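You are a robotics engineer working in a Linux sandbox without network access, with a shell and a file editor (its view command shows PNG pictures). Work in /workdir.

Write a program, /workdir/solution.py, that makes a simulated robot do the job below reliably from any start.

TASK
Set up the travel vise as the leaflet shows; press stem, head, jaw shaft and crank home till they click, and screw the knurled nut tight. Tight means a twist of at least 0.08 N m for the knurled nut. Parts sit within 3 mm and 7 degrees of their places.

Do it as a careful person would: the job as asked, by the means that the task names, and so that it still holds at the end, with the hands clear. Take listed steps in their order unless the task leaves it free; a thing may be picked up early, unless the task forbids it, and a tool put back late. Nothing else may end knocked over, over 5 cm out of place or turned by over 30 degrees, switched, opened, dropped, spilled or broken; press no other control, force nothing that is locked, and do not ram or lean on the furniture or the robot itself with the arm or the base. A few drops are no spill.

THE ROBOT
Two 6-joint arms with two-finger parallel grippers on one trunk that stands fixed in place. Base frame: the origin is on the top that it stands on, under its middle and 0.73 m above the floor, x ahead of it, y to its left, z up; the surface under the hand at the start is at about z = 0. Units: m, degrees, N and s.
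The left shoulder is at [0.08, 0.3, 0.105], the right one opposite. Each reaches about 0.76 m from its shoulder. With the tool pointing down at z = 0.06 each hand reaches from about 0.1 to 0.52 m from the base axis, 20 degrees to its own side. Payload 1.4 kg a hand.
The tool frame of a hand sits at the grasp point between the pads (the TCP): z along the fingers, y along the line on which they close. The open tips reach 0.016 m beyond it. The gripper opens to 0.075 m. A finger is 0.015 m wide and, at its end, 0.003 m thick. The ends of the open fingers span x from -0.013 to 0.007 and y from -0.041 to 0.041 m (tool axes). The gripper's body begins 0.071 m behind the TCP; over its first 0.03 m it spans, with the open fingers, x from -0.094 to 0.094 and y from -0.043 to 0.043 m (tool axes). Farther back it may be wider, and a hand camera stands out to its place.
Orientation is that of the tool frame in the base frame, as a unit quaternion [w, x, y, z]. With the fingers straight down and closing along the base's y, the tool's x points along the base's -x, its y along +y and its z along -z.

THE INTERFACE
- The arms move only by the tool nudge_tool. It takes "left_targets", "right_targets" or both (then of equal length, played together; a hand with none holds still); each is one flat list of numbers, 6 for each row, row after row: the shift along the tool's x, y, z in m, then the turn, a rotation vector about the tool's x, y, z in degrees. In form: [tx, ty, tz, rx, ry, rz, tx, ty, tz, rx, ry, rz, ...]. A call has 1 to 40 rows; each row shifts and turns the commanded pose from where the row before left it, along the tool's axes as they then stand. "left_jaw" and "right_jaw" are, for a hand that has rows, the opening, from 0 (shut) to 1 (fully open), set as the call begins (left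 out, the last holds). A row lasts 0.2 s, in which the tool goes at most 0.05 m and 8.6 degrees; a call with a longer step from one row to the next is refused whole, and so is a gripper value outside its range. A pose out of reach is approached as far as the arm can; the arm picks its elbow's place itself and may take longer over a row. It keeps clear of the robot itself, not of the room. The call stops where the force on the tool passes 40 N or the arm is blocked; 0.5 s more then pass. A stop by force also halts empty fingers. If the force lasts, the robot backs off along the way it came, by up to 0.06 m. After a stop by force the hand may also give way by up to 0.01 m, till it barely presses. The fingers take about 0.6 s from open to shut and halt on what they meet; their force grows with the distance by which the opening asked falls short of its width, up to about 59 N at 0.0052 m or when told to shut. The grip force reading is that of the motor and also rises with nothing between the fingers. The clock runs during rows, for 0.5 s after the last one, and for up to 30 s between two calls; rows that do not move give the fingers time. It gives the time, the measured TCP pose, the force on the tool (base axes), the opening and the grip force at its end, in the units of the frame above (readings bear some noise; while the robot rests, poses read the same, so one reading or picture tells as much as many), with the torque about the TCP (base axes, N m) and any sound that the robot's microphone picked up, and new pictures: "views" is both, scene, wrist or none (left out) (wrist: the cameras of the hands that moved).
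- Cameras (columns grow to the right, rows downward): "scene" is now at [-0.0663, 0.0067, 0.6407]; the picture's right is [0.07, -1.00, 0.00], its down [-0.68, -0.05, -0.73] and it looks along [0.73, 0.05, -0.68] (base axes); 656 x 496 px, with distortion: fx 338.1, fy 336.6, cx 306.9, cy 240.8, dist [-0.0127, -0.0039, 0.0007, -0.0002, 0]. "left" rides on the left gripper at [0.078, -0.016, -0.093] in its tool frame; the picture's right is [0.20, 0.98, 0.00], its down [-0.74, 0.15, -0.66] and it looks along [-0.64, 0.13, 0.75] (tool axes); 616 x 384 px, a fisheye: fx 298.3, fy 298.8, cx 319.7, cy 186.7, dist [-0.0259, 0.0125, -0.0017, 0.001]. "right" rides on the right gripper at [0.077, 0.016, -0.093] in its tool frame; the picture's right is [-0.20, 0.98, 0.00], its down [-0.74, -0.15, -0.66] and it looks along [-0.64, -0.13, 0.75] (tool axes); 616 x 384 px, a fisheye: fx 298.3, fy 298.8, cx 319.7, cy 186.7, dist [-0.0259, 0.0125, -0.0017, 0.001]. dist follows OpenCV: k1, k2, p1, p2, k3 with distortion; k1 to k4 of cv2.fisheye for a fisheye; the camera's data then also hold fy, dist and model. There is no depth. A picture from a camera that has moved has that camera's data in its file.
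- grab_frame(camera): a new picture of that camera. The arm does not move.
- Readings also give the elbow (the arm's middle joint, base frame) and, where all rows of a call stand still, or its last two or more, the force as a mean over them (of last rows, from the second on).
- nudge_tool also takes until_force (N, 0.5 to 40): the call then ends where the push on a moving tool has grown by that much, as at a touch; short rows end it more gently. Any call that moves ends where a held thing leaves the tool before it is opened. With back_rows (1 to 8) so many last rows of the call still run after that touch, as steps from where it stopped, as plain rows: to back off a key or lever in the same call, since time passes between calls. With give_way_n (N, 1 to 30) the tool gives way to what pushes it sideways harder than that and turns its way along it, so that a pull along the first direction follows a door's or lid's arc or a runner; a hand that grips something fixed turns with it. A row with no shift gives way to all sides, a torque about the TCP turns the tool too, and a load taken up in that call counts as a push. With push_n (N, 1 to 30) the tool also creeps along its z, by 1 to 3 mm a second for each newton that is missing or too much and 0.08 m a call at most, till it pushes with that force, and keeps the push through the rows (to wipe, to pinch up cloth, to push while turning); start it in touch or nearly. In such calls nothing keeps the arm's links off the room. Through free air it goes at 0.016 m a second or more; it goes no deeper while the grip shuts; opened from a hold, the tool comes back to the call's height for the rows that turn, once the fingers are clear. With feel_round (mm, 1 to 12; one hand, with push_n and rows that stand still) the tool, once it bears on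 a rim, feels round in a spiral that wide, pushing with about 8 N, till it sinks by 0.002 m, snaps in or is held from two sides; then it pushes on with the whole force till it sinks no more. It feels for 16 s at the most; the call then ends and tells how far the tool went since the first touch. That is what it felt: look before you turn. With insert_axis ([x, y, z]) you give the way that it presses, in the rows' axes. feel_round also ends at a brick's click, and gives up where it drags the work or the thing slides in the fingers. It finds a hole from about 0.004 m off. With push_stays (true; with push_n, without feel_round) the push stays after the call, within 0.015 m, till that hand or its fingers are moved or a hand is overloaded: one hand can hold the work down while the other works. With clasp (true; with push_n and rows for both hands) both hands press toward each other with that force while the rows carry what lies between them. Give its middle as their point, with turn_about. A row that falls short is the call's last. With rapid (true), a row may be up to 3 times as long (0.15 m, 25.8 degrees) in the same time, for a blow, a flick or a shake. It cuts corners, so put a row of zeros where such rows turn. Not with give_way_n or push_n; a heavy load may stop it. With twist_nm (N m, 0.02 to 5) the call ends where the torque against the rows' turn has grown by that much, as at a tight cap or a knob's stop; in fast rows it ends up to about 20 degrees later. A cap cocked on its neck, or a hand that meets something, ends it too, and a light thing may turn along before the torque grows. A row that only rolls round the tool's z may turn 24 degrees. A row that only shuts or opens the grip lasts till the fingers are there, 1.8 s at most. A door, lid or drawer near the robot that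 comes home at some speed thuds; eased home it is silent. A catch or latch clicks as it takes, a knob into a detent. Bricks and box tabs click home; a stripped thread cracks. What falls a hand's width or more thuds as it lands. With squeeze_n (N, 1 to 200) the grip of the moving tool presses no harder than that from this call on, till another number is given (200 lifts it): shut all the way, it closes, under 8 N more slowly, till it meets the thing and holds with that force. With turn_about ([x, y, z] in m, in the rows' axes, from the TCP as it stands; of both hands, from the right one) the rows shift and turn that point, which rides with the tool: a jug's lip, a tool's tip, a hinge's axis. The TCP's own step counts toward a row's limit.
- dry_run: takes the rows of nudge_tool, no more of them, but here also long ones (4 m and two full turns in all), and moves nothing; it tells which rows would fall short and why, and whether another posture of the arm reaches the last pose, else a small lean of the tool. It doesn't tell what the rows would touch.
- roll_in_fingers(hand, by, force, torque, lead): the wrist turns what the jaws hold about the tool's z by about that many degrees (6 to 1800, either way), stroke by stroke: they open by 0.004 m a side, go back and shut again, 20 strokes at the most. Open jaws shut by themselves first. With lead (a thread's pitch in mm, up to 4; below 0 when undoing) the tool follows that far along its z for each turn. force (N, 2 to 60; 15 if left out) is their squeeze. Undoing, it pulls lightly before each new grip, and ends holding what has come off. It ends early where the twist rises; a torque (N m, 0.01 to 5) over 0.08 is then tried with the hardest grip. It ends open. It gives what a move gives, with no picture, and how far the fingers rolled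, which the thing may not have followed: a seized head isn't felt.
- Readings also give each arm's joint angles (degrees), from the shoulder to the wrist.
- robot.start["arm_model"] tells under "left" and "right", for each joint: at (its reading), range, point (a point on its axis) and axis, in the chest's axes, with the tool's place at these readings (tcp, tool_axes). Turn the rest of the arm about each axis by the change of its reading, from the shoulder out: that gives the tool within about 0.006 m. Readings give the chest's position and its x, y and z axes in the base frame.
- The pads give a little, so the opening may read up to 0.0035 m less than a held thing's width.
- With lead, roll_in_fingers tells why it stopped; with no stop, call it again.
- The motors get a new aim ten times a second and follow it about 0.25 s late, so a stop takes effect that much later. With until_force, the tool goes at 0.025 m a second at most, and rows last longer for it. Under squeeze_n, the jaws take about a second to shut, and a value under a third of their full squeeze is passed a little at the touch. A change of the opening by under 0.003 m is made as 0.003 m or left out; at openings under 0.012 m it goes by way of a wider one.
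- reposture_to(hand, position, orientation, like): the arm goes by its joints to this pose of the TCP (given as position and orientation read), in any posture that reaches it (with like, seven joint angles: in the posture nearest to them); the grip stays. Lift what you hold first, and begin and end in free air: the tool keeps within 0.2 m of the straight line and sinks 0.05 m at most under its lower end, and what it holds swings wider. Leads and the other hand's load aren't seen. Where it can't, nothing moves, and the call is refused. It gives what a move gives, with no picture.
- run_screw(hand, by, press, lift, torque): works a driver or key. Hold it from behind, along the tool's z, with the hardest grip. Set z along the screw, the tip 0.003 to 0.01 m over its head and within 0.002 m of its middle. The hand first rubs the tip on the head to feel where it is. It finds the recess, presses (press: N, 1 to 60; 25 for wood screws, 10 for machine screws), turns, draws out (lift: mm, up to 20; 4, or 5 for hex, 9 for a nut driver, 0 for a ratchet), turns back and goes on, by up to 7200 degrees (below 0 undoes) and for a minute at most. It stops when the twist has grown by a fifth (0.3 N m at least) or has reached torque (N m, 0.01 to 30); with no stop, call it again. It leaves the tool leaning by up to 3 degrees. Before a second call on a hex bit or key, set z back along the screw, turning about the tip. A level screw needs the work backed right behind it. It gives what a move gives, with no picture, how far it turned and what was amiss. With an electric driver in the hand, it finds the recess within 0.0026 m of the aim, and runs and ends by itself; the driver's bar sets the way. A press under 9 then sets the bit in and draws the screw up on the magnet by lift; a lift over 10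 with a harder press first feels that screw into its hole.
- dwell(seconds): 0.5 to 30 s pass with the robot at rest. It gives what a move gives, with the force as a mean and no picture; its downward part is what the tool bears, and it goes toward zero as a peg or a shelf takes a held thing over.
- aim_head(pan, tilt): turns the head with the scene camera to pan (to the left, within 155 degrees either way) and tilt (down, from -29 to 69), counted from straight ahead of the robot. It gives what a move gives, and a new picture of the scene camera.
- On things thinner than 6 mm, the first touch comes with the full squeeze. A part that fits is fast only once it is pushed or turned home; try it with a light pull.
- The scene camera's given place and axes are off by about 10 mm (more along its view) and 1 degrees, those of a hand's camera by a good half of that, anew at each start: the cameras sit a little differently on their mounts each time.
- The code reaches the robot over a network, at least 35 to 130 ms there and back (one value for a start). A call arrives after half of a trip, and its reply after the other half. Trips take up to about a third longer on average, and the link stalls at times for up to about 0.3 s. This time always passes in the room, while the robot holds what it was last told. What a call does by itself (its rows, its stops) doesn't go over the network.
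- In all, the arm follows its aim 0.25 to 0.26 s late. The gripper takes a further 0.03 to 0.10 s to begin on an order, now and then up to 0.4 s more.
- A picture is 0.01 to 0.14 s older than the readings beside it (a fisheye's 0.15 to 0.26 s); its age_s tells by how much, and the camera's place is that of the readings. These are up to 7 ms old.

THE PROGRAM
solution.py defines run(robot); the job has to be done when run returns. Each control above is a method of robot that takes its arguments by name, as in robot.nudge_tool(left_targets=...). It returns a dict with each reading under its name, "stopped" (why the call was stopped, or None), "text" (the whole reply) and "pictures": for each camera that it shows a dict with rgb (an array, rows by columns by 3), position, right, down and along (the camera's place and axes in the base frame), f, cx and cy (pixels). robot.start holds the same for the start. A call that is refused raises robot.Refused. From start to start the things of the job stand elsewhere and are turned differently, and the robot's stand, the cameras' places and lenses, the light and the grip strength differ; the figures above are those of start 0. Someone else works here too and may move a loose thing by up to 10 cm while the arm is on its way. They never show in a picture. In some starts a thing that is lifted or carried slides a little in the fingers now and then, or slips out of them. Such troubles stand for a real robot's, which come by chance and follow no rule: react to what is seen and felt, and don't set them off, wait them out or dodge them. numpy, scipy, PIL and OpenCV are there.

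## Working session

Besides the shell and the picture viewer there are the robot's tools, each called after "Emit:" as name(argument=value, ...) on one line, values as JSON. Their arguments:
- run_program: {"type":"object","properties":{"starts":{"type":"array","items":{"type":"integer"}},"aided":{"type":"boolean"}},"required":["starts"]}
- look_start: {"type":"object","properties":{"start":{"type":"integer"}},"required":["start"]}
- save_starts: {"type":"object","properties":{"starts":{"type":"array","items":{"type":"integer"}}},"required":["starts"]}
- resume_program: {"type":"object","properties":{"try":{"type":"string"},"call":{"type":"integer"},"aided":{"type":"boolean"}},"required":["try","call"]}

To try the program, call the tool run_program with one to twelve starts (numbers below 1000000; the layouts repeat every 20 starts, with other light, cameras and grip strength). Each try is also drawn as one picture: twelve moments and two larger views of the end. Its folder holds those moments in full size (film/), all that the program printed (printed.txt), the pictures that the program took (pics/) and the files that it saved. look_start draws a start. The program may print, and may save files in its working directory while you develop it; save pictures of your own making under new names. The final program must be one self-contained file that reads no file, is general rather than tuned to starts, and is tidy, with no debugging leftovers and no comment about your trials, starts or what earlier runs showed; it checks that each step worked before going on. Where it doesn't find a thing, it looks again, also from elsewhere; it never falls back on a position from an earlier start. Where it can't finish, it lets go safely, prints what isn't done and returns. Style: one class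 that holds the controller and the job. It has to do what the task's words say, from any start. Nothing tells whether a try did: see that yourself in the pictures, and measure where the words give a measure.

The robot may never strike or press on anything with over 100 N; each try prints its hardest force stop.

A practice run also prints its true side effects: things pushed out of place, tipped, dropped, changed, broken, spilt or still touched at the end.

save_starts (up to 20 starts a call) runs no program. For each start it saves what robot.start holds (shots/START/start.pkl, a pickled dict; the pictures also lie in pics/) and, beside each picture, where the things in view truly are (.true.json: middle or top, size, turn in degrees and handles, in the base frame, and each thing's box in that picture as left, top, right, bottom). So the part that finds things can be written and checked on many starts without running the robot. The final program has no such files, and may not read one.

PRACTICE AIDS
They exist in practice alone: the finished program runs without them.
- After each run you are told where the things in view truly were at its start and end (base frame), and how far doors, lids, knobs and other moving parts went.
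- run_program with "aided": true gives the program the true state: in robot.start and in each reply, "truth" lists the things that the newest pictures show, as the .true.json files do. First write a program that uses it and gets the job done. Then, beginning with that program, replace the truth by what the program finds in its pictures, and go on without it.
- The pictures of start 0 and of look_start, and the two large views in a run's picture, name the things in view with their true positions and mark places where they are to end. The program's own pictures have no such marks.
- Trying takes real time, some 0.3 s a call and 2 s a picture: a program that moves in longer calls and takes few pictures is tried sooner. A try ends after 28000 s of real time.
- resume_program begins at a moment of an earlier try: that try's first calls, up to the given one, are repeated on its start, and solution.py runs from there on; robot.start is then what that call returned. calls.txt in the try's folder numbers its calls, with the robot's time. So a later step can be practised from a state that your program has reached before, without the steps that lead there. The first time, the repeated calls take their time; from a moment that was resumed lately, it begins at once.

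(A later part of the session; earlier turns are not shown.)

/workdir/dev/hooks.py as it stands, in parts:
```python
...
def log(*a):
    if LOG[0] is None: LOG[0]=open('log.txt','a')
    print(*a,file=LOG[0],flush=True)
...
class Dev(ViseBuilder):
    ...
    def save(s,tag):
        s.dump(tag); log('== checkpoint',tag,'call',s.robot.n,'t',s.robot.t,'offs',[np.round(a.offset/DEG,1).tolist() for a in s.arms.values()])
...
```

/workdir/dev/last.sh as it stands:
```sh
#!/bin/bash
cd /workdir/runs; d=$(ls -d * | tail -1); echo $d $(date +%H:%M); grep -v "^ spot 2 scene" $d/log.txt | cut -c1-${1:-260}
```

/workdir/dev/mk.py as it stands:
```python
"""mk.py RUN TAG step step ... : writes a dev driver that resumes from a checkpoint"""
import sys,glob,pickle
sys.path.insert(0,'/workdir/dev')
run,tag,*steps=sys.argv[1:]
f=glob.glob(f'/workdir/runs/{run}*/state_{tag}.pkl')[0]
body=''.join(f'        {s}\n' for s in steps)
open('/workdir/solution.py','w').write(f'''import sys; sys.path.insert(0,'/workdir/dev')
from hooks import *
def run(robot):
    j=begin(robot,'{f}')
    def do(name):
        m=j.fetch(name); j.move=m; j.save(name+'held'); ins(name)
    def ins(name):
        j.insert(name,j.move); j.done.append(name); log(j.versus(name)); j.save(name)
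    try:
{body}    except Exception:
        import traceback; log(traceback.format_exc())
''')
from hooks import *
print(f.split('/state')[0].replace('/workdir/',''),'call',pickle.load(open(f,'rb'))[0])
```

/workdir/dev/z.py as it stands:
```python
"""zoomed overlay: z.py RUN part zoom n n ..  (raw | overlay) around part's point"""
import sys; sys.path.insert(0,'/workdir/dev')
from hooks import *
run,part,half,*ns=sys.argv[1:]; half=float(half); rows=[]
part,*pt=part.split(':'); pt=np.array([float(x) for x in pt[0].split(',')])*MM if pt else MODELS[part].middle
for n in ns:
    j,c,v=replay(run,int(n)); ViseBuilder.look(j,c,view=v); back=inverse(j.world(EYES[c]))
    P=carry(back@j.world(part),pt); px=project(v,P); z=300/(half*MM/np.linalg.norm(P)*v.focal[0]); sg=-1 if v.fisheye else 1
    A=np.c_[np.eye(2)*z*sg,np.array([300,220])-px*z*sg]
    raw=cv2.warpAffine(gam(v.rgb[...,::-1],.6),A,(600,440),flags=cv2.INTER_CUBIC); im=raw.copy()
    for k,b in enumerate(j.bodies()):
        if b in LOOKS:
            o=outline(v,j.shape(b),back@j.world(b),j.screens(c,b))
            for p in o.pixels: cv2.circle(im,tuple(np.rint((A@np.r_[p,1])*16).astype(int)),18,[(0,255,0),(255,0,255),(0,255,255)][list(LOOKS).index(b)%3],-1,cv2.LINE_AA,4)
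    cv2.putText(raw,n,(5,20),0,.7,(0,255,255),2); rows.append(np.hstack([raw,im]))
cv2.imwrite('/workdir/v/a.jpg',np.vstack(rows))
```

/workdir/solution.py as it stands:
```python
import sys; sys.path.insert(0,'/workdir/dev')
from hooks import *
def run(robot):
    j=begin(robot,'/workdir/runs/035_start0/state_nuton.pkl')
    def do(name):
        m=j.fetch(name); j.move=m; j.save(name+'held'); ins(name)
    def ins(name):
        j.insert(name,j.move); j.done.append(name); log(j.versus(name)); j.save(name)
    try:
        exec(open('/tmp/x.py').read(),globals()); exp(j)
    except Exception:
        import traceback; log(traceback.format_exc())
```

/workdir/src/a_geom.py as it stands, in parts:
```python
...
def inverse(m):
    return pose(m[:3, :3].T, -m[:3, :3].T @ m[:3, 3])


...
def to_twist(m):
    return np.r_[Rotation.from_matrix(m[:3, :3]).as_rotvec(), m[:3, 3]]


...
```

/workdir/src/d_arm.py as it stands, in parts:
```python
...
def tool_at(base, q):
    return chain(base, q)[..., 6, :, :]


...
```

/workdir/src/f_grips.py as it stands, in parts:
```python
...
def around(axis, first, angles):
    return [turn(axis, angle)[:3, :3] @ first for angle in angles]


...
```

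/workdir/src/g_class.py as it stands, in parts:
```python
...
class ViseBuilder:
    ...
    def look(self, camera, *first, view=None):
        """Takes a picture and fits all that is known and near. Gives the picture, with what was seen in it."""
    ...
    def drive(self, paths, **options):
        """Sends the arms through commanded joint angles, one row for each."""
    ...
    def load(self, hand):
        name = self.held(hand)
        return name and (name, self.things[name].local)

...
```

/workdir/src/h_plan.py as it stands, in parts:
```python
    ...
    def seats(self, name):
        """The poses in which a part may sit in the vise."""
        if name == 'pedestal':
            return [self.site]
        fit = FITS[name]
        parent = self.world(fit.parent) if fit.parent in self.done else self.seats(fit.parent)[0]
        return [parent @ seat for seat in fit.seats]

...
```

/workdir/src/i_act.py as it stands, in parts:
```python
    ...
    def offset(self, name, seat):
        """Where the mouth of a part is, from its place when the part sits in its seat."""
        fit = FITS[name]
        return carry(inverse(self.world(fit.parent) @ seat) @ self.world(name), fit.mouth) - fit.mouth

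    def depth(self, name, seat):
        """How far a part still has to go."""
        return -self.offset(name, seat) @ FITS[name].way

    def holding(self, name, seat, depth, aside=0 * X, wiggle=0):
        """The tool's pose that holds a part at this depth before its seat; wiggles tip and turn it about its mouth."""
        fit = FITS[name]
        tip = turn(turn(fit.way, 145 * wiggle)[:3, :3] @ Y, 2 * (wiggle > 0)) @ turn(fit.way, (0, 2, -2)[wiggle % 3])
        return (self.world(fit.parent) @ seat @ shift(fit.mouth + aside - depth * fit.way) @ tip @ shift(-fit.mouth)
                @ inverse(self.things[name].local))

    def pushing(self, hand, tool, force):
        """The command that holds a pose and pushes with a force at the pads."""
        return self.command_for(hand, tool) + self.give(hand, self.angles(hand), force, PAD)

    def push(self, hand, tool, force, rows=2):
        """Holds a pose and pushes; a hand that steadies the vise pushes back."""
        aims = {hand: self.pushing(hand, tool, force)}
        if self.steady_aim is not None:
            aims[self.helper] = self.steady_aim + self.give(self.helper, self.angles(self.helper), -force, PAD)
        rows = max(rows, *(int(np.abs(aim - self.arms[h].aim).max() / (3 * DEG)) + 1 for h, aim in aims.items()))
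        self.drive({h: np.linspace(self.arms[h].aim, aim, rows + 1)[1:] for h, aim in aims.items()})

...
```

```bash
cd /workdir; cat src/c_vision.py
```

```text
# ---------------------------------------------------------------- pictures

ORIENTATIONS = 8
BLURS = (1.0, 2.2, 4.5, 9.0)


def view_of(picture):
    """A picture with its lens, the camera's pose as it is read, and its edges."""
    rgb = picture['rgb'].astype(np.float32)
    axes = Rotation.from_matrix(np.array([picture['right'], picture['down'], picture['along']]).T).as_matrix()
    plain = cv2.morphologyEx(cv2.GaussianBlur(rgb, (0, 0), 0.7), cv2.MORPH_OPEN, np.ones((3, 3), np.uint8))
    return Record(rgb=rgb, read=pose(axes, picture['position']), focal=np.array([picture['f'], picture['fy']]),
                  centre=np.array([picture['cx'], picture['cy']]), dist=np.array(picture['dist']),
                  fisheye=picture['model'] == 'fisheye', size=np.array(rgb.shape[1::-1]), maps={},
                  slopes=[cv2.Sobel(plain, -1, dx, 1 - dx, scale=0.125) for dx in (1, 0)],
                  light=cv2.GaussianBlur(plain.mean(2), (0, 0), 2) + 40)


def project(view, points):
    """The pixels of points in the camera's frame."""
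    k = view.dist
    radial = np.hypot(points[..., 0], points[..., 1]) + 1e-12
    if view.fisheye:
        angle = np.arctan2(radial, points[..., 2])
        flat = points[..., :2] * (angle * np.polyval([k[3], k[2], k[1], k[0], 1], angle ** 2) / radial)[..., None]
    else:
        flat = points[..., :2] / np.maximum(points[..., 2:], radial[..., None] / 2)
        square = (flat ** 2).sum(-1, keepdims=True)
        lean = k[3:1:-1]
        flat = flat * (np.polyval([k[4], k[1], k[0], 1], square) + 2 * (flat @ lean)[..., None]) + square * lean
    return flat * view.focal + view.centre


def rays_of(view, pixels):
    """The directions, in the camera's frame, in which pixels look."""
    def direction(flat):
        radial = np.linalg.norm(flat, axis=-1, keepdims=True) + 1e-9
        angle = radial if view.fisheye else np.arctan(radial)
        return np.concatenate([flat / radial * np.sin(angle), np.cos(angle)], axis=-1)
    flat = (pixels - view.centre) / view.focal
    for _ in range(4):
        flat = flat + (pixels - project(view, direction(flat))) / view.focal
    return direction(flat)


def in_picture(view, points):
    pixels = project(view, points)
    return ((pixels > 4) & (pixels < view.size - 5)).all(-1) & (unit(points)[..., 2] > 0.55)


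def sample(image, pixels):
    grid = pixels.astype(np.float32).reshape(len(pixels), -1, 2)
    values = cv2.remap(image, grid, None, cv2.INTER_LINEAR, borderMode=cv2.BORDER_REPLICATE)
    return values.reshape(pixels.shape[:-1] + image.shape[2:])


def ramp(values, zero, one):
    return np.clip((values - zero) / (one - zero), 0, 1)


def colour_maps(view):
    """For each colour of the models, how well each pixel fits it."""
    smooth = np.log(cv2.GaussianBlur(view.rgb, (0, 0), 0.8) + 6)
    red, blue = smooth[..., 0] - smooth[..., 1], smooth[..., 2] - smooth[..., 1]
    level = smooth.mean(2)
    level = level - np.percentile(level[::4, ::4], 70)
    grey = ramp(np.hypot(red, blue), 0.38, 0.22)
    return np.array([grey * ramp(level, -0.2, -0.45),
                     ramp(-blue - red, 0.12, 0.28) * ramp(red, -0.15, -0.05) * ramp(red + 0.4 * blue, 0.35, 0.2),
                     ramp(red + 0.7 * blue, 0.25, 0.45),
                     ramp(blue - red, 0.45, 0.7) * ramp(blue, 0.15, 0.3),
                     grey * ramp(level, -0.9, -0.4),
                     grey * ramp(level, -0.4, -0.1),
                     ramp(red, 0.15, 0.25) * ramp(red, 0.8, 0.6)])


def edge_evidence(across, along, light):
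    """How much the slopes across and along a line speak for an edge there, from 0 to 1."""
    strength = np.maximum(across - along, 0) / light ** 2
    return strength / (strength + 0.04 ** 2)


def maps_of(view, level):
    """Edge evidence by orientation, and the colour maps, both widened for a search at this level."""
    if level not in view.maps:
        if level == 0:
            gx, gy = view.slopes
            xx, xy, yy = ((a * b).sum(2) for a, b in ((gx, gx), (gx, gy), (gy, gy)))
            edges = []
            for angle in np.arange(ORIENTATIONS) * np.pi / ORIENTATIONS:
                c, s = np.float32(np.cos(angle)), np.float32(np.sin(angle))
                across = c * c * xx + 2 * c * s * xy + s * s * yy
                edges.append(edge_evidence(across, 2 * (xx + yy - across), view.light))
            view.maps[0] = np.concatenate([edges, colour_maps(view)]).astype(np.float32)
        else:
            size = 2 * int(BLURS[level] * 0.5) + 1
            view.maps[level] = np.array([
                cv2.GaussianBlur(cv2.dilate(m, np.ones((size, size), np.uint8)) if i < ORIENTATIONS else m,
                                 (0, 0), BLURS[level] * 0.5) for i, m in enumerate(maps_of(view, 0))])
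    return view.maps[level]


def pixel_motion(view, place, points):
    """The pixels of a thing's points, and how they move with a twist of the thing."""
    seen = carry(place, points)
    pixels = project(view, seen)
    by_shift = np.stack([(project(view, seen + 1e-5 * place[:3, i]) - pixels) / 1e-5 for i in range(3)], -1)
    return pixels, np.concatenate([np.cross(points[:, None], by_shift), by_shift], -1)


def screen_of(solids, place, margin):
    """Solids at a place in the camera's frame, as something that hides what lies behind it."""
    middles = carry(place, np.array([s.middle for s in solids]))
    sines = (np.array([s.radius for s in solids]) + margin) / np.linalg.norm(middles, axis=1)
    return Record(solids=solids, back=inverse(place), margin=margin, toward=unit(middles),
                  cosines=np.where(sines < 1, np.sqrt(np.abs(1 - sines ** 2)), -1))


def hidden(points, others):
    """Which points in the camera's frame lie behind one of the screens."""
    hit, rays = np.zeros(len(points), bool), unit(points)
    for other in others:
        ahead = (rays @ other.toward.T > other.cosines).any(0)
        if ahead.any():
            hit |= blocked(itertools.compress(other.solids, ahead), other.back[:3, 3], carry(other.back, points),
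                           other.margin)
    return hit


def outline(view, shape, place, others=()):
    """The edges and face spots of a thing that the camera sees, and their share of all that face it."""
    eye = inverse(place)[:3, 3]

    toward = unit(eye - shape.points)
    left, right = (toward * shape.left).sum(1), (toward * shape.right).sum(1)
    rim = left * right <= 0
    index = np.nonzero(rim | ((shape.kinds > 0) & (np.minimum(left, right) > 0.15)))[0]
    facing = (unit(eye - shape.spots) * shape.spot_normals).sum(1)
    spots = np.nonzero(facing > 0.2)[0]
    both = np.vstack([shape.points[index], shape.spots[spots]])
    bare = ~blocked(shape.solids, eye, both)
    visible = bare & in_picture(view, carry(place, both)) & ~hidden(carry(place, both), others)
    index, spots = index[visible[:len(index)]], spots[visible[len(index):]]
    points = shape.points[index]
    pixels, motion = pixel_motion(view, place, points)
    tangents = np.einsum('nij,nj->ni', motion[:, :, 3:], shape.tangents[index])
    lengths = np.linalg.norm(tangents, axis=1) * shape.lengths[index]
    normals = unit(tangents[:, ::-1] * [1, -1])
    outward = unit(np.cross(toward[index], shape.tangents[index]))
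    outward *= np.sign((outward * (shape.left + shape.right)[index]).sum(1, keepdims=True) + 1e-9)
    normals *= np.sign(np.einsum('ni,nij,nj->n', normals, motion[:, :, 3:], outward))[:, None]
    beside = points + outward * np.linalg.norm(eye - points, axis=1, keepdims=True) * 2 / view.focal[0]
    outer = rim[index] & ~blocked(shape.solids, eye, eye + 3 * (beside - eye), 0)
    return Record(points=points, pixels=pixels, motion=motion, normals=normals, lengths=lengths, outer=outer,
                  weights=lengths * np.where(outer | (shape.kinds[index] == 2), 1, 0.35), index=index,
                  colours=shape.colours[index], spots=shape.spots[spots], spot_colours=shape.spot_colours[spots],
                  spot_weights=facing[spots], share=visible.sum() / max(bare.sum(), 1))


def probes(view, seen, place, count):
    """Where to read the maps to score a fit: pixels, their motion, the maps' numbers and weights."""
    def spaced(weights, number):
        return np.searchsorted(np.cumsum(weights), (np.arange(number) + 0.5) / number * weights.sum())
    e = spaced(seen.weights, count)
    angle = np.arctan2(seen.normals[e, 1], seen.normals[e, 0])
    groups = [(seen.pixels[e], seen.motion[e], np.rint(angle / np.pi * ORIENTATIONS).astype(int) % ORIENTATIONS, 0.6)]
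    if len(seen.spots):
        shares = np.bincount(seen.spot_colours, seen.spot_weights)[seen.spot_colours]
        s = spaced(seen.spot_weights / np.sqrt(shares), count // 2)
        groups.append((*pixel_motion(view, place, seen.spots[s]), ORIENTATIONS + seen.spot_colours[s], 0.4))
    distinct = seen.lengths * (seen.outer & (seen.colours < STEEL))
    if distinct.any():
        o = spaced(distinct, count // 2)
        groups.append((seen.pixels[o] + 3.5 * seen.normals[o], seen.motion[o], ORIENTATIONS + seen.colours[o], -0.2))
    pixels, motion, layers = (np.concatenate([g[i] for g in groups]) for i in range(3))
    return pixels, motion, layers, np.concatenate([np.full(len(g[0]), g[3] / len(g[0])) for g in groups])


def scores(view, level, probe, twists):
    pixels, motion, layers, weights = probe
    moved = (twists @ motion.reshape(-1, 6).T).astype(np.float32) + (pixels.ravel() + 0.5).astype(np.float32)
    u, v = (np.clip(moved[:, i::2].astype(np.int32), 0, view.size[i] - 1) for i in range(2))
    return maps_of(view, level).ravel()[(layers * view.size[1] + v) * view.size[0] + u] @ weights


def search(view, shape, place, covariance, others=(), particles=1200):
    """The best scoring twist within the covariance, by a swarm that narrows from coarse to fine."""
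    seen = outline(view, shape, place, others)
    if seen.lengths.sum() < 15:
        return np.zeros(6), -1.0
    probe = probes(view, seen, place, 100)
    random = np.random.default_rng(0)
    root = np.linalg.cholesky(covariance)
    effect = probe[1].reshape(-1, 6) @ root
    gains, axes = np.linalg.eigh(effect.T @ effect / len(effect))
    first = min(np.searchsorted(BLURS, np.sqrt(gains[-1]) / 3), len(BLURS) - 1)
    swarm = random.normal(size=(2 * particles, 6)) * 1.2
    swarm[0] = 0
    for level in [first] + [k for k in range(first, -1, -1) for _ in range(2)]:
        value = scores(view, level, probe, swarm @ root.T) - 0.004 * (swarm ** 2).sum(1)
        best = swarm[np.argsort(-value)[:particles // 20]]
        steps = random.normal(size=(particles, 6)) / np.sqrt(3 + np.abs(gains) / (0.6 * BLURS[level]) ** 2) @ axes.T
        swarm = np.vstack([best, best[random.integers(len(best), size=particles)] + steps])
    return root @ best[0], value.max()


def refine(view, shape, prior, covariance, twist, others=()):
    """Fits the edges to a fraction of a pixel. Gives the pose, its information matrix and its score."""
    stiffness = np.zeros((7, 7))
    stiffness[:6, :6], stiffness[6, 6] = np.linalg.inv(covariance), 1 / 0.3 ** 2
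    place, swell = prior @ from_twist(twist), 0.0
    for reach in (3.5, 2.5, 2.0, 1.5):
        seen = outline(view, shape, place, others)
        if seen.lengths.sum() < 15:
            return None
        offsets = np.arange(-reach - 0.5, reach + 0.6, 0.5)
        line = seen.pixels[:, None] + offsets[:, None] * seen.normals[:, None]
        gx, gy = (sample(g, line) for g in view.slopes)
        across = ((gx * seen.normals[:, :1, None] + gy * seen.normals[:, 1:, None]) ** 2).sum(2)
        along = (gx ** 2 + gy ** 2).sum(2) - across
        slope = np.sqrt(across)
        peaks = (slope[:, 1:-1] >= slope[:, :-2]) & (slope[:, 1:-1] > slope[:, 2:])
        peak = 1 + np.argmax(peaks * slope[:, 1:-1] * np.exp(-(offsets[1:-1] / reach) ** 2), axis=1)
        n = np.arange(len(peak))
        before, top, after = (slope[n, peak + i] for i in (-1, 0, 1))
        found = offsets[peak] + np.clip(0.25 * (after - before) / np.maximum(2 * top - before - after, 1e-6), -0.5, 0.5)
        trust = peaks.any(1) * edge_evidence(across[n, peak], 2 * along[n, peak], sample(view.light, seen.pixels))
        rows = np.c_[np.einsum('ni,nij->nj', seen.normals, seen.motion), seen.outer]
        weights = trust * seen.weights / max(6, seen.weights.sum() / 50) / 0.35 ** 2
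        state = np.r_[to_twist(inverse(prior) @ place), 0]
        step = np.r_[np.zeros(6), swell]
        for _ in range(4):
            robust = weights / (1 + ((found - rows @ step) / (0.35 * reach)) ** 2) ** 2
            information = rows.T @ (rows * robust[:, None])
            step = np.linalg.solve(information + stiffness, rows.T @ (robust * found) - stiffness @ state)
        pull = rows.T @ (robust * (found - rows @ step))
        place, swell = place @ from_twist(step[:6]), step[6]
    share = information[:6, 6] / (information[6, 6] + stiffness[6, 6])
    misses = found - rows @ step
    matched = trust * np.exp(-(misses / 1.2) ** 2)
    colour = scores(view, 0, probes(view, seen, place, 160), step[None, :6])[0]
    return Record(place=place, information=information[:6, :6] - np.outer(share, information[6, :6]), pull=pull[:6],
                  edges=matched @ seen.weights / seen.weights.sum(), score=colour, length=seen.weights.sum(),
                  seen=seen, misses=misses, trust=trust)


def match(view, shape, prior, covariance, others=(), particles=600):
    """Searches and refines; a weak fit that lies far from the prior is searched once more from there."""
    fit = refine(view, shape, prior, covariance, search(view, shape, prior, covariance, others, particles)[0], others)
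    if 0.4 < quality(fit) < 0.78 and np.greater(gap(prior, fit.place), (2 * MM, 2)).any():
        twist = search(view, shape, fit.place, covariance / 3, others, particles)[0]
        twist = to_twist(inverse(prior) @ fit.place @ from_twist(twist))
        fit = max(fit, refine(view, shape, prior, covariance, twist, others), key=quality)
    return fit


def quality(fit):
    return -1.0 if fit is None else (fit.edges + fit.score) / 2
```

```bash
cd /workdir; cat src/e_find.py; python - <<'E'
import json
d=json.load(open('/workdir/shots/0/pics/000_scene.true.json')) if __import__('os').path.exists('/workdir/shots/0/pics/000_scene.true.json') else None
import glob
print(glob.glob('/workdir/shots/0/**',recursive=True))
for t in d if isinstance(d,list) else d.get('things',d): print(t)
E
```

```text
# ---------------------------------------------------------------- finding things

REGION = np.array([[0.07, -0.62], [0.68, 0.52]])


def resting(name, up):
    """A thing's model, and its pose when it rests on the table with this direction up."""
    rotation = Rotation.align_vectors([Z], [unit(np.array(up, float))])[0].as_matrix()
    return Record(shape=MODELS[name], pose=pose(rotation, -Z * (MODELS[name].corners @ rotation[2]).min()), stand=None)


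def standing(name, stand):
    """The same for a thing in its stand."""
    return Record(shape=model(MODELS[name].solids + MODELS[stand].solids), pose=resting(stand, Z).pose, stand=stand)


def looks(colour, anchor, area, period, stances, knocked=()):
    """How a thing shows: a colour, a point (mm) that has it, the least area (mm2) of it there, the turn after which
    it looks the same, the ways in which it is laid out, and the ways in which it may lie after a fall."""
    return Record(colour=colour, anchor=np.array(anchor) * MM, area=area, period=period, stances=stances,
                  knocked=list(knocked))


LOOKS = {
    'pedestal': looks(DARK, (35, 0, 8), 900, 360, [resting('pedestal', Z)]),
    'screen': looks(BLUE, (0, 0, 9), 100, 360, [resting('screen', Z)],
                    [resting('screen', (0.3, -0.9, -0.3)), resting('screen', (-0.45, 0.6, -0.65))]),
    'rest': looks(RED, (0, 0, 9), 100, 360, [resting('rest', Z)],
                  [resting('rest', (0.05, k, 0.15)) for k in (1, -1)] + [resting('rest', (0.24, 0, -1))]),
    'shaft': looks(BRASS, (35, 0, 0), 40, 360, [standing('shaft', 'cradle')], [resting('shaft', Z)]),
    'stem': looks(RED, (0, 0, 90), 10, 360, [standing('stem', 'holder')], [resting('stem', X)]),
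    'head': looks(DARK, (0, 0, -5), 200, 360, [resting('head', up) for up in (Y, -Y, Z)],
                  [resting('head', up) for up in (X, -X)]),
    'crank': looks(BRASS, (-7, 0, 0), 50, 360, [resting('crank', up) for up in ((0, 1, 0.125), (0, -1, 0.125), -X)],
                   [resting('crank', (1, 0, -0.45))]),
    'sleeve': looks(BRASS, (0, 0, 18), 100, 90, [resting('sleeve', Z)], [resting('sleeve', X)]),
    'nut': looks(BRASS, (0, 0, 7), 40, 1, [resting('nut', Z)], [resting('nut', X), resting('nut', -Z)]),
}


def table_spread(world, anchor, degrees, millimetres, lean=1.5):
    """The covariance of a thing that may turn about a point and slide on the table."""
    to_own = adjoint(shift(anchor) @ pose(world[:3, :3].T))
    return to_own @ spread([lean, lean, degrees], [millimetres, millimetres, lean]) @ to_own.T


def detect(view, camera, look, stances, others, wanted, tries=7):
    """Looks for a thing wherever its colour shows, at the places on the table that are wanted. Gives the fits,
    best first; their worth is lowered where the patch of colour reaches beyond the thing."""
    mask = maps_of(view, 0)[ORIENTATIONS + look.colour] > 0.3
    every = mask.sum() // 15000 + 1
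    patches = cv2.connectedComponents(mask.astype(np.uint8))[1][mask][::every]
    rays = rays_of(view, np.argwhere(mask)[::every, ::-1].astype(float))
    keep = np.nonzero(in_picture(view, rays) & (rays @ camera[2, :3] < -0.2))[0]
    height = max(carry(stance.pose, look.anchor)[2] for stance in stances)
    keep = keep[~hidden(rays[keep] * ((height - camera[2, 3]) / (rays[keep] @ camera[2, :3]))[:, None], others)]
    rays, patches = rays[keep], patches[keep]
    back, guesses = inverse(camera), []
    for stance in stances:
        anchor = carry(stance.pose, look.anchor)
        points = carry(camera, rays * ((anchor[2] - camera[2, 3]) / (rays @ camera[2, :3]))[:, None])
        points = points[wanted(points[:, :2])]
        cells, member = np.unique(np.floor(points[:, :2] / max(0.04, 0.12 * camera[2, 3])), axis=0, return_inverse=True)
        period = look.period if stance.pose[2, 2] > 0.9 else 360
        for cell in range(len(cells)):
            spots = points[member.ravel() == cell]
            middle = spots.mean(0)
            distance = np.linalg.norm(middle - camera[:3, 3])
            if len(spots) * every * (distance / view.focal[0]) ** 2 < look.area * MM ** 2:
                continue
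            moves = np.array([np.r_[0, 0, k * DEG, spot - middle] for k in (-5, 0, 5)
                              for spot in spots[::len(spots) // 80 + 1]])
            for yaw in range(0, period, 15):
                world = shift(middle) @ turn(Z, yaw) @ shift(-anchor) @ stance.pose
                seen = outline(view, stance.shape, back @ world)
                if seen.share > 0.5 and seen.lengths.sum() > 15:
                    twists = moves @ adjoint(inverse(world) @ shift(middle)).T
                    value = scores(view, 1 if distance > 0.3 else 2, probes(view, seen, back @ world, 50), twists)
                    guesses.append((value.max(), stance, world @ from_twist(twists[value.argmax()])))
    fits, taken = [], []
    for _, stance, world in sorted(guesses, key=lambda guess: -guess[0]):
        near = [other for other in taken if gap(other @ shift(look.anchor), world @ shift(look.anchor))[0] < 0.02]
        if len(near) > tries / 2 or any(gap(other, world)[1] < 20 for other in near):
            continue
        taken.append(world)
        covariance = table_spread(world, look.anchor, 7, 4)
        twist, _ = search(view, stance.shape, back @ world, covariance, others, particles=400)
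        fit = refine(view, stance.shape, back @ world, covariance, twist, others)
        if fit is not None and fit.seen.share > 0.5:
            inside = hidden(2 * rays, [screen_of(stance.shape.solids, fit.place, 1.5 * fit.place[2, 3] / view.focal[0])])
            touched = np.isin(patches, patches[inside])
            fit.world, fit.stance = camera @ fit.place, stance
            shadowy = view.fisheye and look.colour == DARK
            fit.worth = quality(fit) - (0.1 if shadowy else 0.3) * (1 - inside.sum() / max(touched.sum(), 1))
            fits.append(fit)
        if len(taken) == tries:
            break
    return sorted(fits, key=lambda fit: -fit.worth)


def in_region(points):
    return ((points > REGION[0]) & (points < REGION[1])).all(-1)


def find_leaflets(view, camera, others):
    """The poses of the boards that stand behind the parts."""
    back, shape, fits = inverse(camera), MODELS['leaflet'], []
    for x, y in itertools.product((0.47, 0.55, 0.63), np.arange(-0.4, 0.7, 0.07)):
        covariance = spread([0.7, 0.7, 2], [30, 25, 4])
        twist, value = search(view, shape, back @ shift([x, y, 0]), covariance, others, particles=300)
        if value > 0.5:
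            fit = refine(view, shape, back @ shift([x, y, 0]), covariance, twist, others)
            if quality(fit) > 0.6 and fit.seen.share > 0.4:
                fits.append(fit)
    found = []
    for fit in sorted(fits, key=lambda fit: -quality(fit)):
        if all(gap(fit.place, other.place)[0] > 0.42 for other in found):
            found.append(fit)
    return found


['/workdir/shots/0/', '/workdir/shots/0/start.pkl', '/workdir/shots/0/pics', '/workdir/shots/0/pics/000_scene.png', '/workdir/shots/0/pics/000_left.json', '/workdir/shots/0/pics/000_left.png', '/workdir/shots/0/pics/000_scene.json', '/workdir/shots/0/pics/000_scene.true.json', '/workdir/shots/0/pics/000_right.true.json', '/workdir/shots/0/pics/000_right.png', '/workdir/shots/0/pics/000_left.true.json', '/workdir/shots/0/pics/000_right.json']
{'name': 'vise pedestal', 'centre': [0.458, -0.019, 0.016], 'size': [0.13, 0.09, 0.032], 'yaw': -177.0, 'tilt': 0, 'foot_top_z': [0.0, 0.032], 'box': [317, 268, 357, 313]}
{'name': 'brass sleeve', 'centre': [0.467, 0.079, 0.018], 'size': [0.022, 0.022, 0.036], 'yaw': -114.0, 'tilt': 0, 'foot_top_z': [0.0, 0.036], 'box': [291, 274, 301, 289]}
{'name': 'bobbin rest', 'centre': [0.292, 0.137, 0.023], 'size': [0.149, 0.025, 0.045], 'yaw': 70.0, 'tilt': 0, 'foot_top_z': [0.0, 0.046], 'box': [225, 320, 294, 366]}
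{'name': 'sight screen', 'centre': [0.45, -0.23, 0.033], 'size': [0.133, 0.059, 0.066], 'yaw': 129.0, 'tilt': 0, 'foot_top_z': [0.0, 0.066], 'box': [414, 276, 442, 320]}
{'name': 'square stem', 'centre': [0.485, 0.17, 0.06], 'size': [0.01, 0.01, 0.112], 'yaw': -90.0, 'tilt': 0, 'foot_top_z': [0.004, 0.116], 'box': [254, 244, 262, 274]}
{'name': 'vise head', 'centre': [0.345, -0.186, 0.011], 'size': [0.038, 0.022, 0.046], 'yaw': -93.0, 'tilt': 90, 'foot_top_z': [0.0, 0.022], 'box': [404, 321, 424, 344]}
{'name': 'jaw shaft', 'centre': [0.305, -0.03, 0.024], 'size': [0.018, 0.018, 0.121], 'yaw': 90.0, 'tilt': 90, 'foot_top_z': [0.015, 0.033], 'box': [311, 338, 370, 348]}
{'name': 'rotary crank', 'centre': [0.421, 0.211, 0.008], 'size': [0.048, 0.02, 0.024], 'yaw': 131.0, 'tilt': 90, 'foot_top_z': [-0.004, 0.021], 'box': [228, 289, 250, 305]}
{'name': 'knurled nut', 'centre': [0.373, -0.12, 0.007], 'size': [0.018, 0.018, 0.014], 'yaw': -169.0, 'tilt': 0, 'foot_top_z': [0.0, 0.014], 'box': [377, 317, 386, 327]}
{'name': 'sun gear', 'centre': [0.39, 0.315, 0.021], 'size': [0.034, 0.034, 0.041], 'yaw': -80.0, 'tilt': 0, 'foot_top_z': [0.0, 0.041], 'box': [184, 293, 200, 312]}
{'name': 'crank knob', 'centre': [0.318, 0.312, 0.01], 'size': [0.015, 0.015, 0.02], 'yaw': -90.0, 'tilt': 0, 'foot_top_z': [0.0, 0.02], 'box': [177, 325, 187, 335]}
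{'name': 'planet gear', 'centre': [0.475, 0.325, 0.006], 'size': [0.034, 0.034, 0.012], 'yaw': -67.0, 'tilt': 0, 'foot_top_z': [0.0, 0.012], 'box': [192, 270, 207, 283]}
{'name': 'planet gear', 'centre': [0.405, 0.39, 0.006], 'size': [0.034, 0.034, 0.012], 'yaw': -44.0, 'tilt': 0, 'foot_top_z': [0.0, 0.012], 'box': [156, 290, 172, 304]}
{'name': 'crank arm', 'centre': [0.314, 0.397, 0.009], 'size': [0.056, 0.02, 0.018], 'yaw': -102.0, 'tilt': 0, 'foot_top_z': [0.0, 0.018], 'box': [132, 322, 157, 336]}
{'name': 'planet gear', 'centre': [0.485, 0.405, 0.006], 'size': [0.034, 0.034, 0.012], 'yaw': -90.0, 'tilt': 0, 'foot_top_z': [0.0, 0.012], 'box': [163, 266, 177, 278]}
{'name': 'pin cap', 'centre': [0.303, 0.49, 0.006], 'size': [0.014, 0.014, 0.012], 'yaw': -90.0, 'tilt': 0, 'foot_top_z': [0.0, 0.012]}
```

```bash
cd /workdir; ls v | head -50; python dev/z.py 035 head:0,0,15 30 847 848 866 867
```

```text
a.jpg
a.png
b.jpg
col.pkl
grid004.pkl
lay.png
m0.png
m10.png
o039_lefts.jpg
o043_left.jpg
o046_left.jpg
o056_left.jpg
o319_right.jpg
o324_right.jpg
o334_left.jpg
o341_right.jpg
o395_right.jpg
p_crank.png
p_head.png
p_nut.png
p_pedestal.png
p_rest.png
p_screen.png
p_shaft.png
p_sleeve.png
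p_stem.png
```

View /workdir/v/a.jpg

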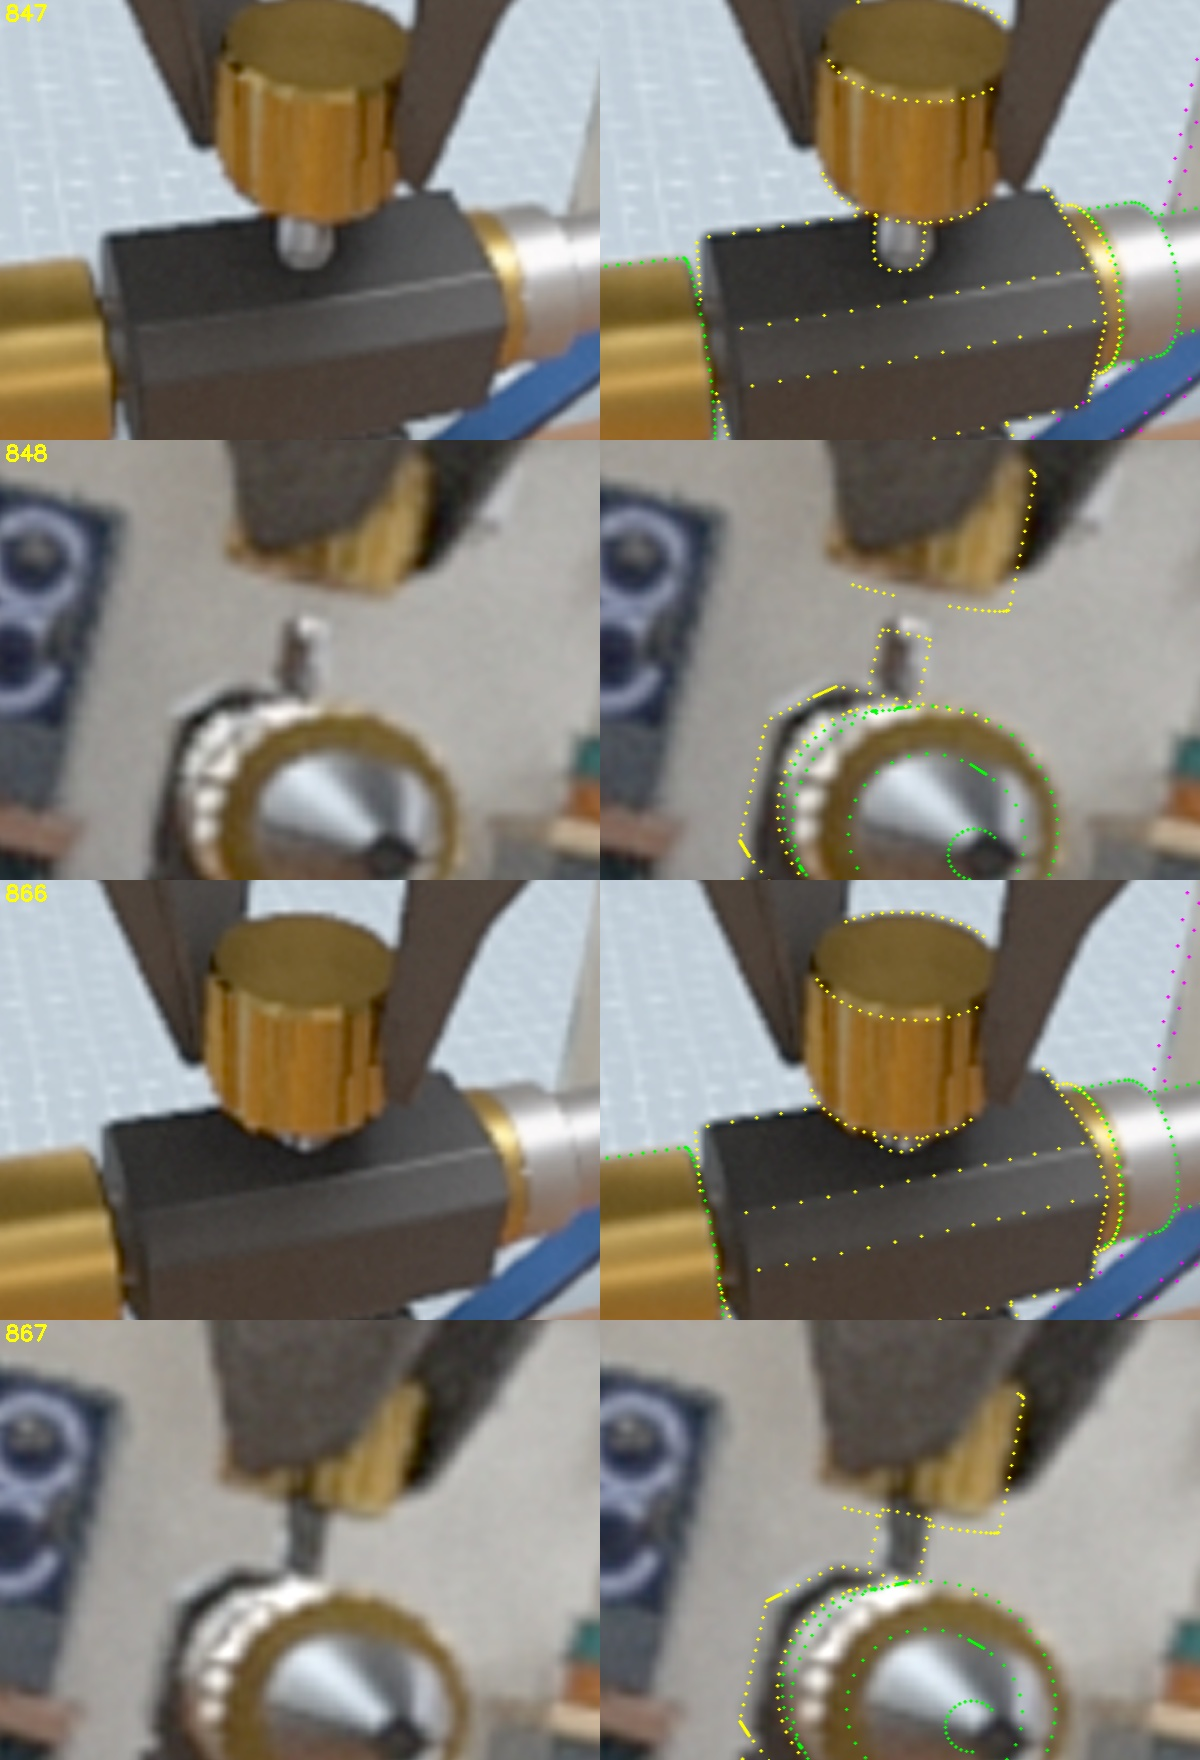

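```bash
cd /workdir; ls runs/00[2-6]*/pics | head -60; ls start0/pics
```

```text
runs/002_start1/pics:
000_left.json
000_left.png
000_right.json
000_right.png
000_scene.json
000_scene.png

runs/003_start0/pics:
000_left.json
000_left.png
000_right.json
000_right.png
000_scene.json
000_scene.png
002_right.json
002_right.png
003_right.json
003_right.png
004_right.json
004_right.png
006_right.json
006_right.png
007_right.json
007_right.png

runs/004_start0/pics:
000_left.json
000_left.png
000_right.json
000_right.png
000_scene.json
000_scene.png
084_right.json
084_right.png
086_right.json
086_right.png
087_right.json
087_right.png
089_right.json
089_right.png
090_right.json
090_right.png
093_right.json
093_right.png
095_right.json
095_right.png
096_right.json
096_right.png
098_right.json
098_right.png
099_right.json
099_right.png
102_right.json
102_right.png
104_right.json
104_right.png
105_right.json
105_right.png
107_right.json
000_left.json
000_left.png
000_right.json
000_right.png
000_scene.json
000_scene.png
```

View /workdir/v/p_nut.png

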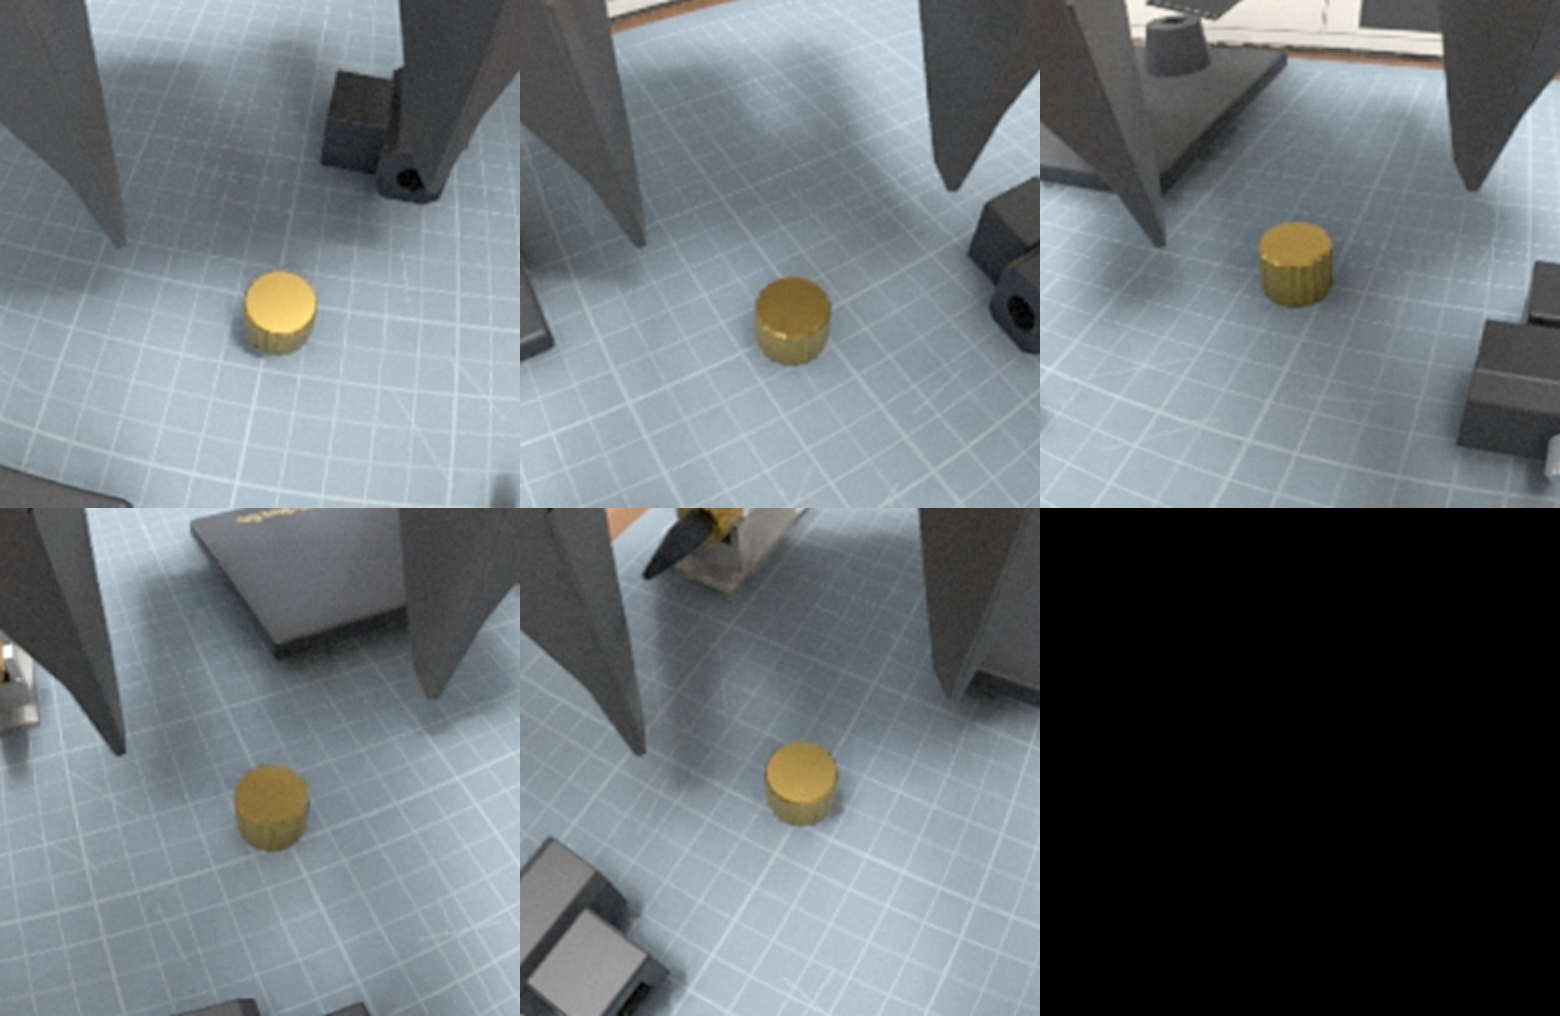

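```bash
cd /workdir; python - <<'E'
import cv2,numpy as np,glob
ims=[]
for f in sorted(glob.glob('runs/003_start0/pics/00[2-7]_right.png')):
    ims.append(cv2.imread(f)[::-1,::-1])
ims.append(cv2.imread(sorted(glob.glob('runs/036_start0/pics/*left.png'))[-1])[::-1,::-1])
cv2.imwrite('v/a.jpg',np.vstack([np.hstack(ims[i:i+2]) for i in range(0,6,2)]))
E
```

```text
(no output)
```

View /workdir/v/a.jpg

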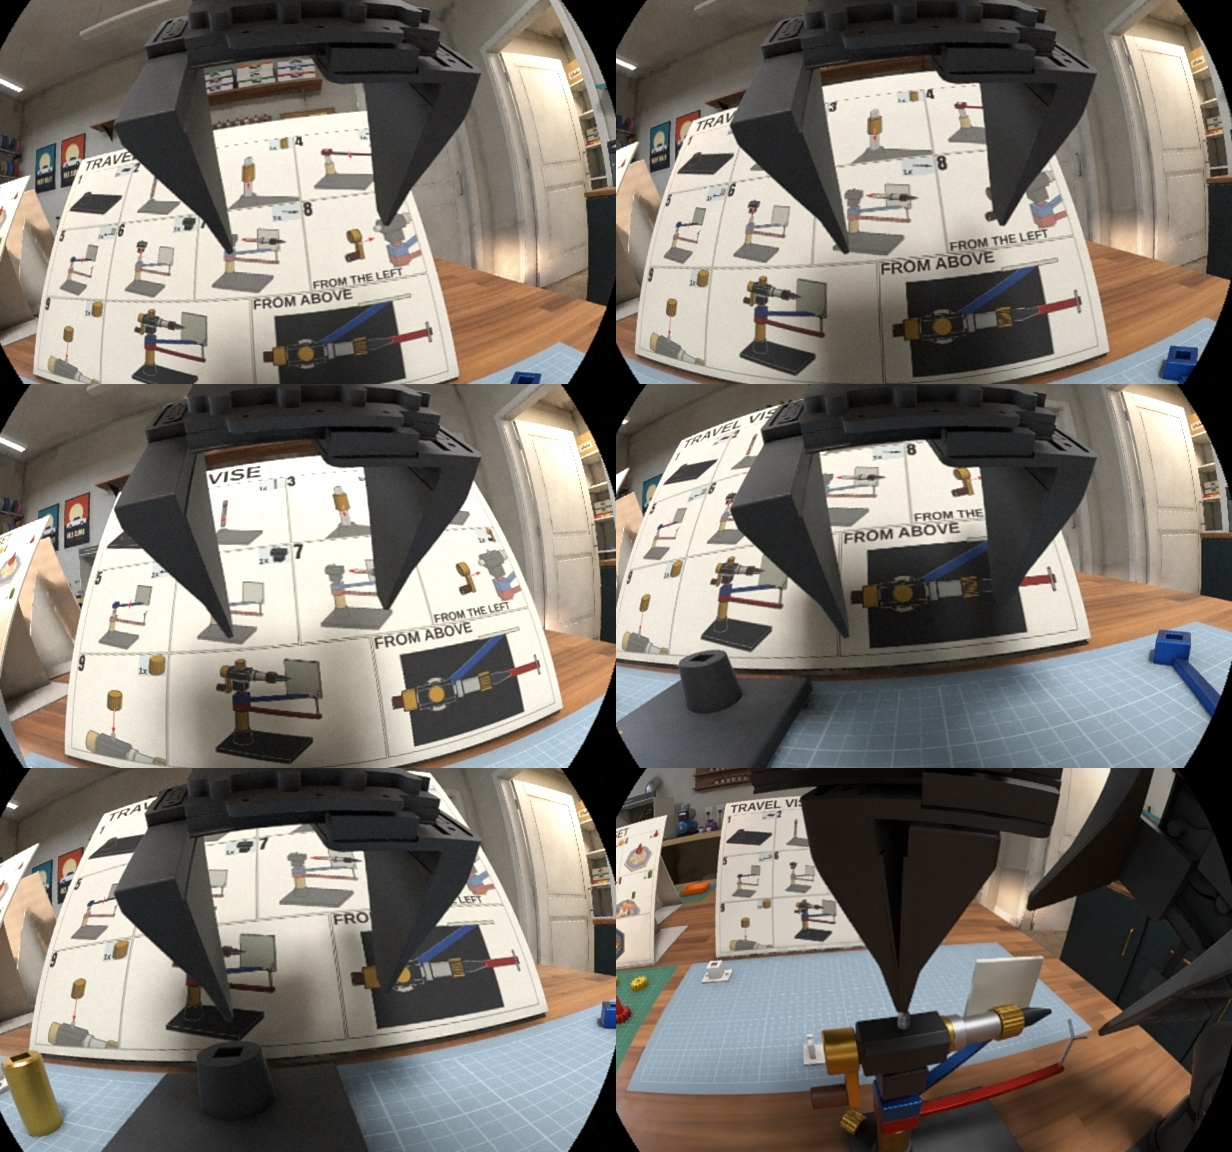

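```bash
cd /workdir; cat > /tmp/x.py <<'E'
def exp(j):
    name='nut'; fit=FITS[name]; m=j.move; hand=m.hand; seat=fit.seats[m.seat]; way=j.way(name)
    def st():
        a=j.arms[hand]; o=j.offset(name,seat)*1000; tw=to_twist(inverse(tool_at(a.base,a.q))@tool_at(a.base,a.aim))[:3]
        return f"{o[2]:.1f}({o[0]:.1f},{o[1]:.1f})"
    def truth():
        j.robot.grab_frame(camera='right'); T={t['name']:t for t in j.robot.truth}
        return str([(k[:8],T[k]['centre'],T[k]['yaw'],T[k]['tilt'],T[k]['foot_top_z']) for k in('knurled nut','vise head') if k in T])
    log(truth())
    d=j.depth(name,seat); mid=0*X
    for r in (1.5,2,2.5,3,3.5,4):
        out=[]
        for angles in np.arange(0,360,30).reshape(-1,3):
            tools=[j.holding(name,seat,min(d,j.depth(name,seat))-1.5*MM,mid+r*MM*a) for a in around(fit.way,Y,angles)]
            j.drive({hand:[j.pushing(hand,t,2*way) for t in tools]}); out.append(st())
        log(r,' '.join(out))
        if j.depth(name,seat)<d-1.2*MM: break
    j.push(hand,j.holding(name,seat,j.depth(name,seat)-1.5*MM),2*way); log(st(),truth())
    for F in (4,6,8):
        j.push(hand,j.holding(name,seat,j.depth(name,seat)-1.5*MM),F*way); log(F,st())
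    log(truth())
    j.look(hand); j.look('right'); j.save('x')
E
python dev/mk.py 035 nuton "exec(open('/tmp/x.py').read(),globals()); exp(j)"
```

```text
runs/035_start0 call 867
```

Emit:
resume_program(try="035_start0", call=867, aided=true)

```text
start 0: the program ran to its end; ended at 1031 s after 2 calls; force stops 0; side effects: tv nut is still touched; picture: runs/037_start0/film.png
truly, at the start (base frame, m): vise pedestal middle [0.458, -0.019, 0.016], turned -177.0 degrees; brass sleeve middle [0.467, 0.079, 0.018], turned -114.0 degrees; bobbin rest middle [0.292, 0.137, 0.023], turned 70.0 degrees; sight screen middle [0.45, -0.23, 0.033], turned 129.0 degrees; square stem middle [0.485, 0.17, 0.06], turned -90.0 degrees; vise head middle [0.345, -0.186, 0.011], turned -93.0 degrees; jaw shaft middle [0.305, -0.03, 0.024], turned 90.0 degrees; rotary crank middle [0.421, 0.211, 0.008], turned 131.0 degrees; knurled nut middle [0.373, -0.12, 0.007], turned -169.0 degrees; sun gear middle [0.39, 0.315, 0.021], turned -80.0 degrees; crank knob middle [0.318, 0.312, 0.01], turned -90.0 degrees; planet gear middle [0.475, 0.325, 0.006], turned -67.0 degrees; planet gear middle [0.405, 0.39, 0.006], turned -44.0 degrees; crank arm middle [0.314, 0.397, 0.009], turned -102.0 degrees; planet gear middle [0.485, 0.405, 0.006], turned -90.0 degrees; pin cap middle [0.303, 0.49, 0.006], turned -90.0 degrees
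truly, at the end (base frame, m): vise pedestal middle [0.178, -0.073, 0.016], turned -88.0 degrees; brass sleeve middle [0.178, -0.038, 0.05], turned -178.0 degrees; bobbin rest middle [0.18, -0.102, 0.089], turned -88.0 degrees; sight screen middle [0.198, -0.094, 0.113], turned -88.0 degrees; square stem middle [0.177, -0.038, 0.066], turned -178.0 degrees; vise head middle [0.177, -0.038, 0.129], turned -88.0 degrees; jaw shaft middle [0.178, -0.07, 0.134], turned 23.0 degrees; rotary crank middle [0.176, -0.005, 0.121], turned 117.0 degrees; knurled nut middle [0.176, -0.037, 0.159], turned -158.0 degrees; crank knob middle [0.318, 0.315, 0.01], turned -90.0 degrees; sun gear middle [0.39, 0.315, 0.021], turned -80.0 degrees
```

```bash
cd /workdir; dev/last.sh
```

```text
037_start0 01:09
[('knurled ', [0.176, -0.037, 0.159], -158.0, 1, [0.152, 0.166]), ('vise hea', [0.177, -0.038, 0.129], -88.0, 1, [0.106, 0.153])]
Traceback (most recent call last):
  File "solution.py", line 10, in run
    exec(open('/tmp/x.py').read(),globals()); exp(j)
                                              ~~~^^^
  File "<string>", line 15, in exp
  File "/tmp/src_1949398858.py", line 1086, in drive
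    self.note(self.robot.nudge_tool(**rows, **options))
              ~~~~~~~~~~~~~~~~~~~~~^^^^^^^^^^^^^^^^^^^
  File "/workdir/dev/hooks.py", line 14, in g
    rep=f(**kw)
Refused: row 1 steps farther than a row can; nothing moved
```

```bash
cd /workdir; sed -i 's/seat=fit.seats\[m.seat\];/seat=fit.seats[m.seat]@turn(fit.way,-45);/' /tmp/x.py
python dev/mk.py 035 nuton "exec(open('/tmp/x.py').read(),globals()); exp(j)"
```

```text
runs/035_start0 call 867
```

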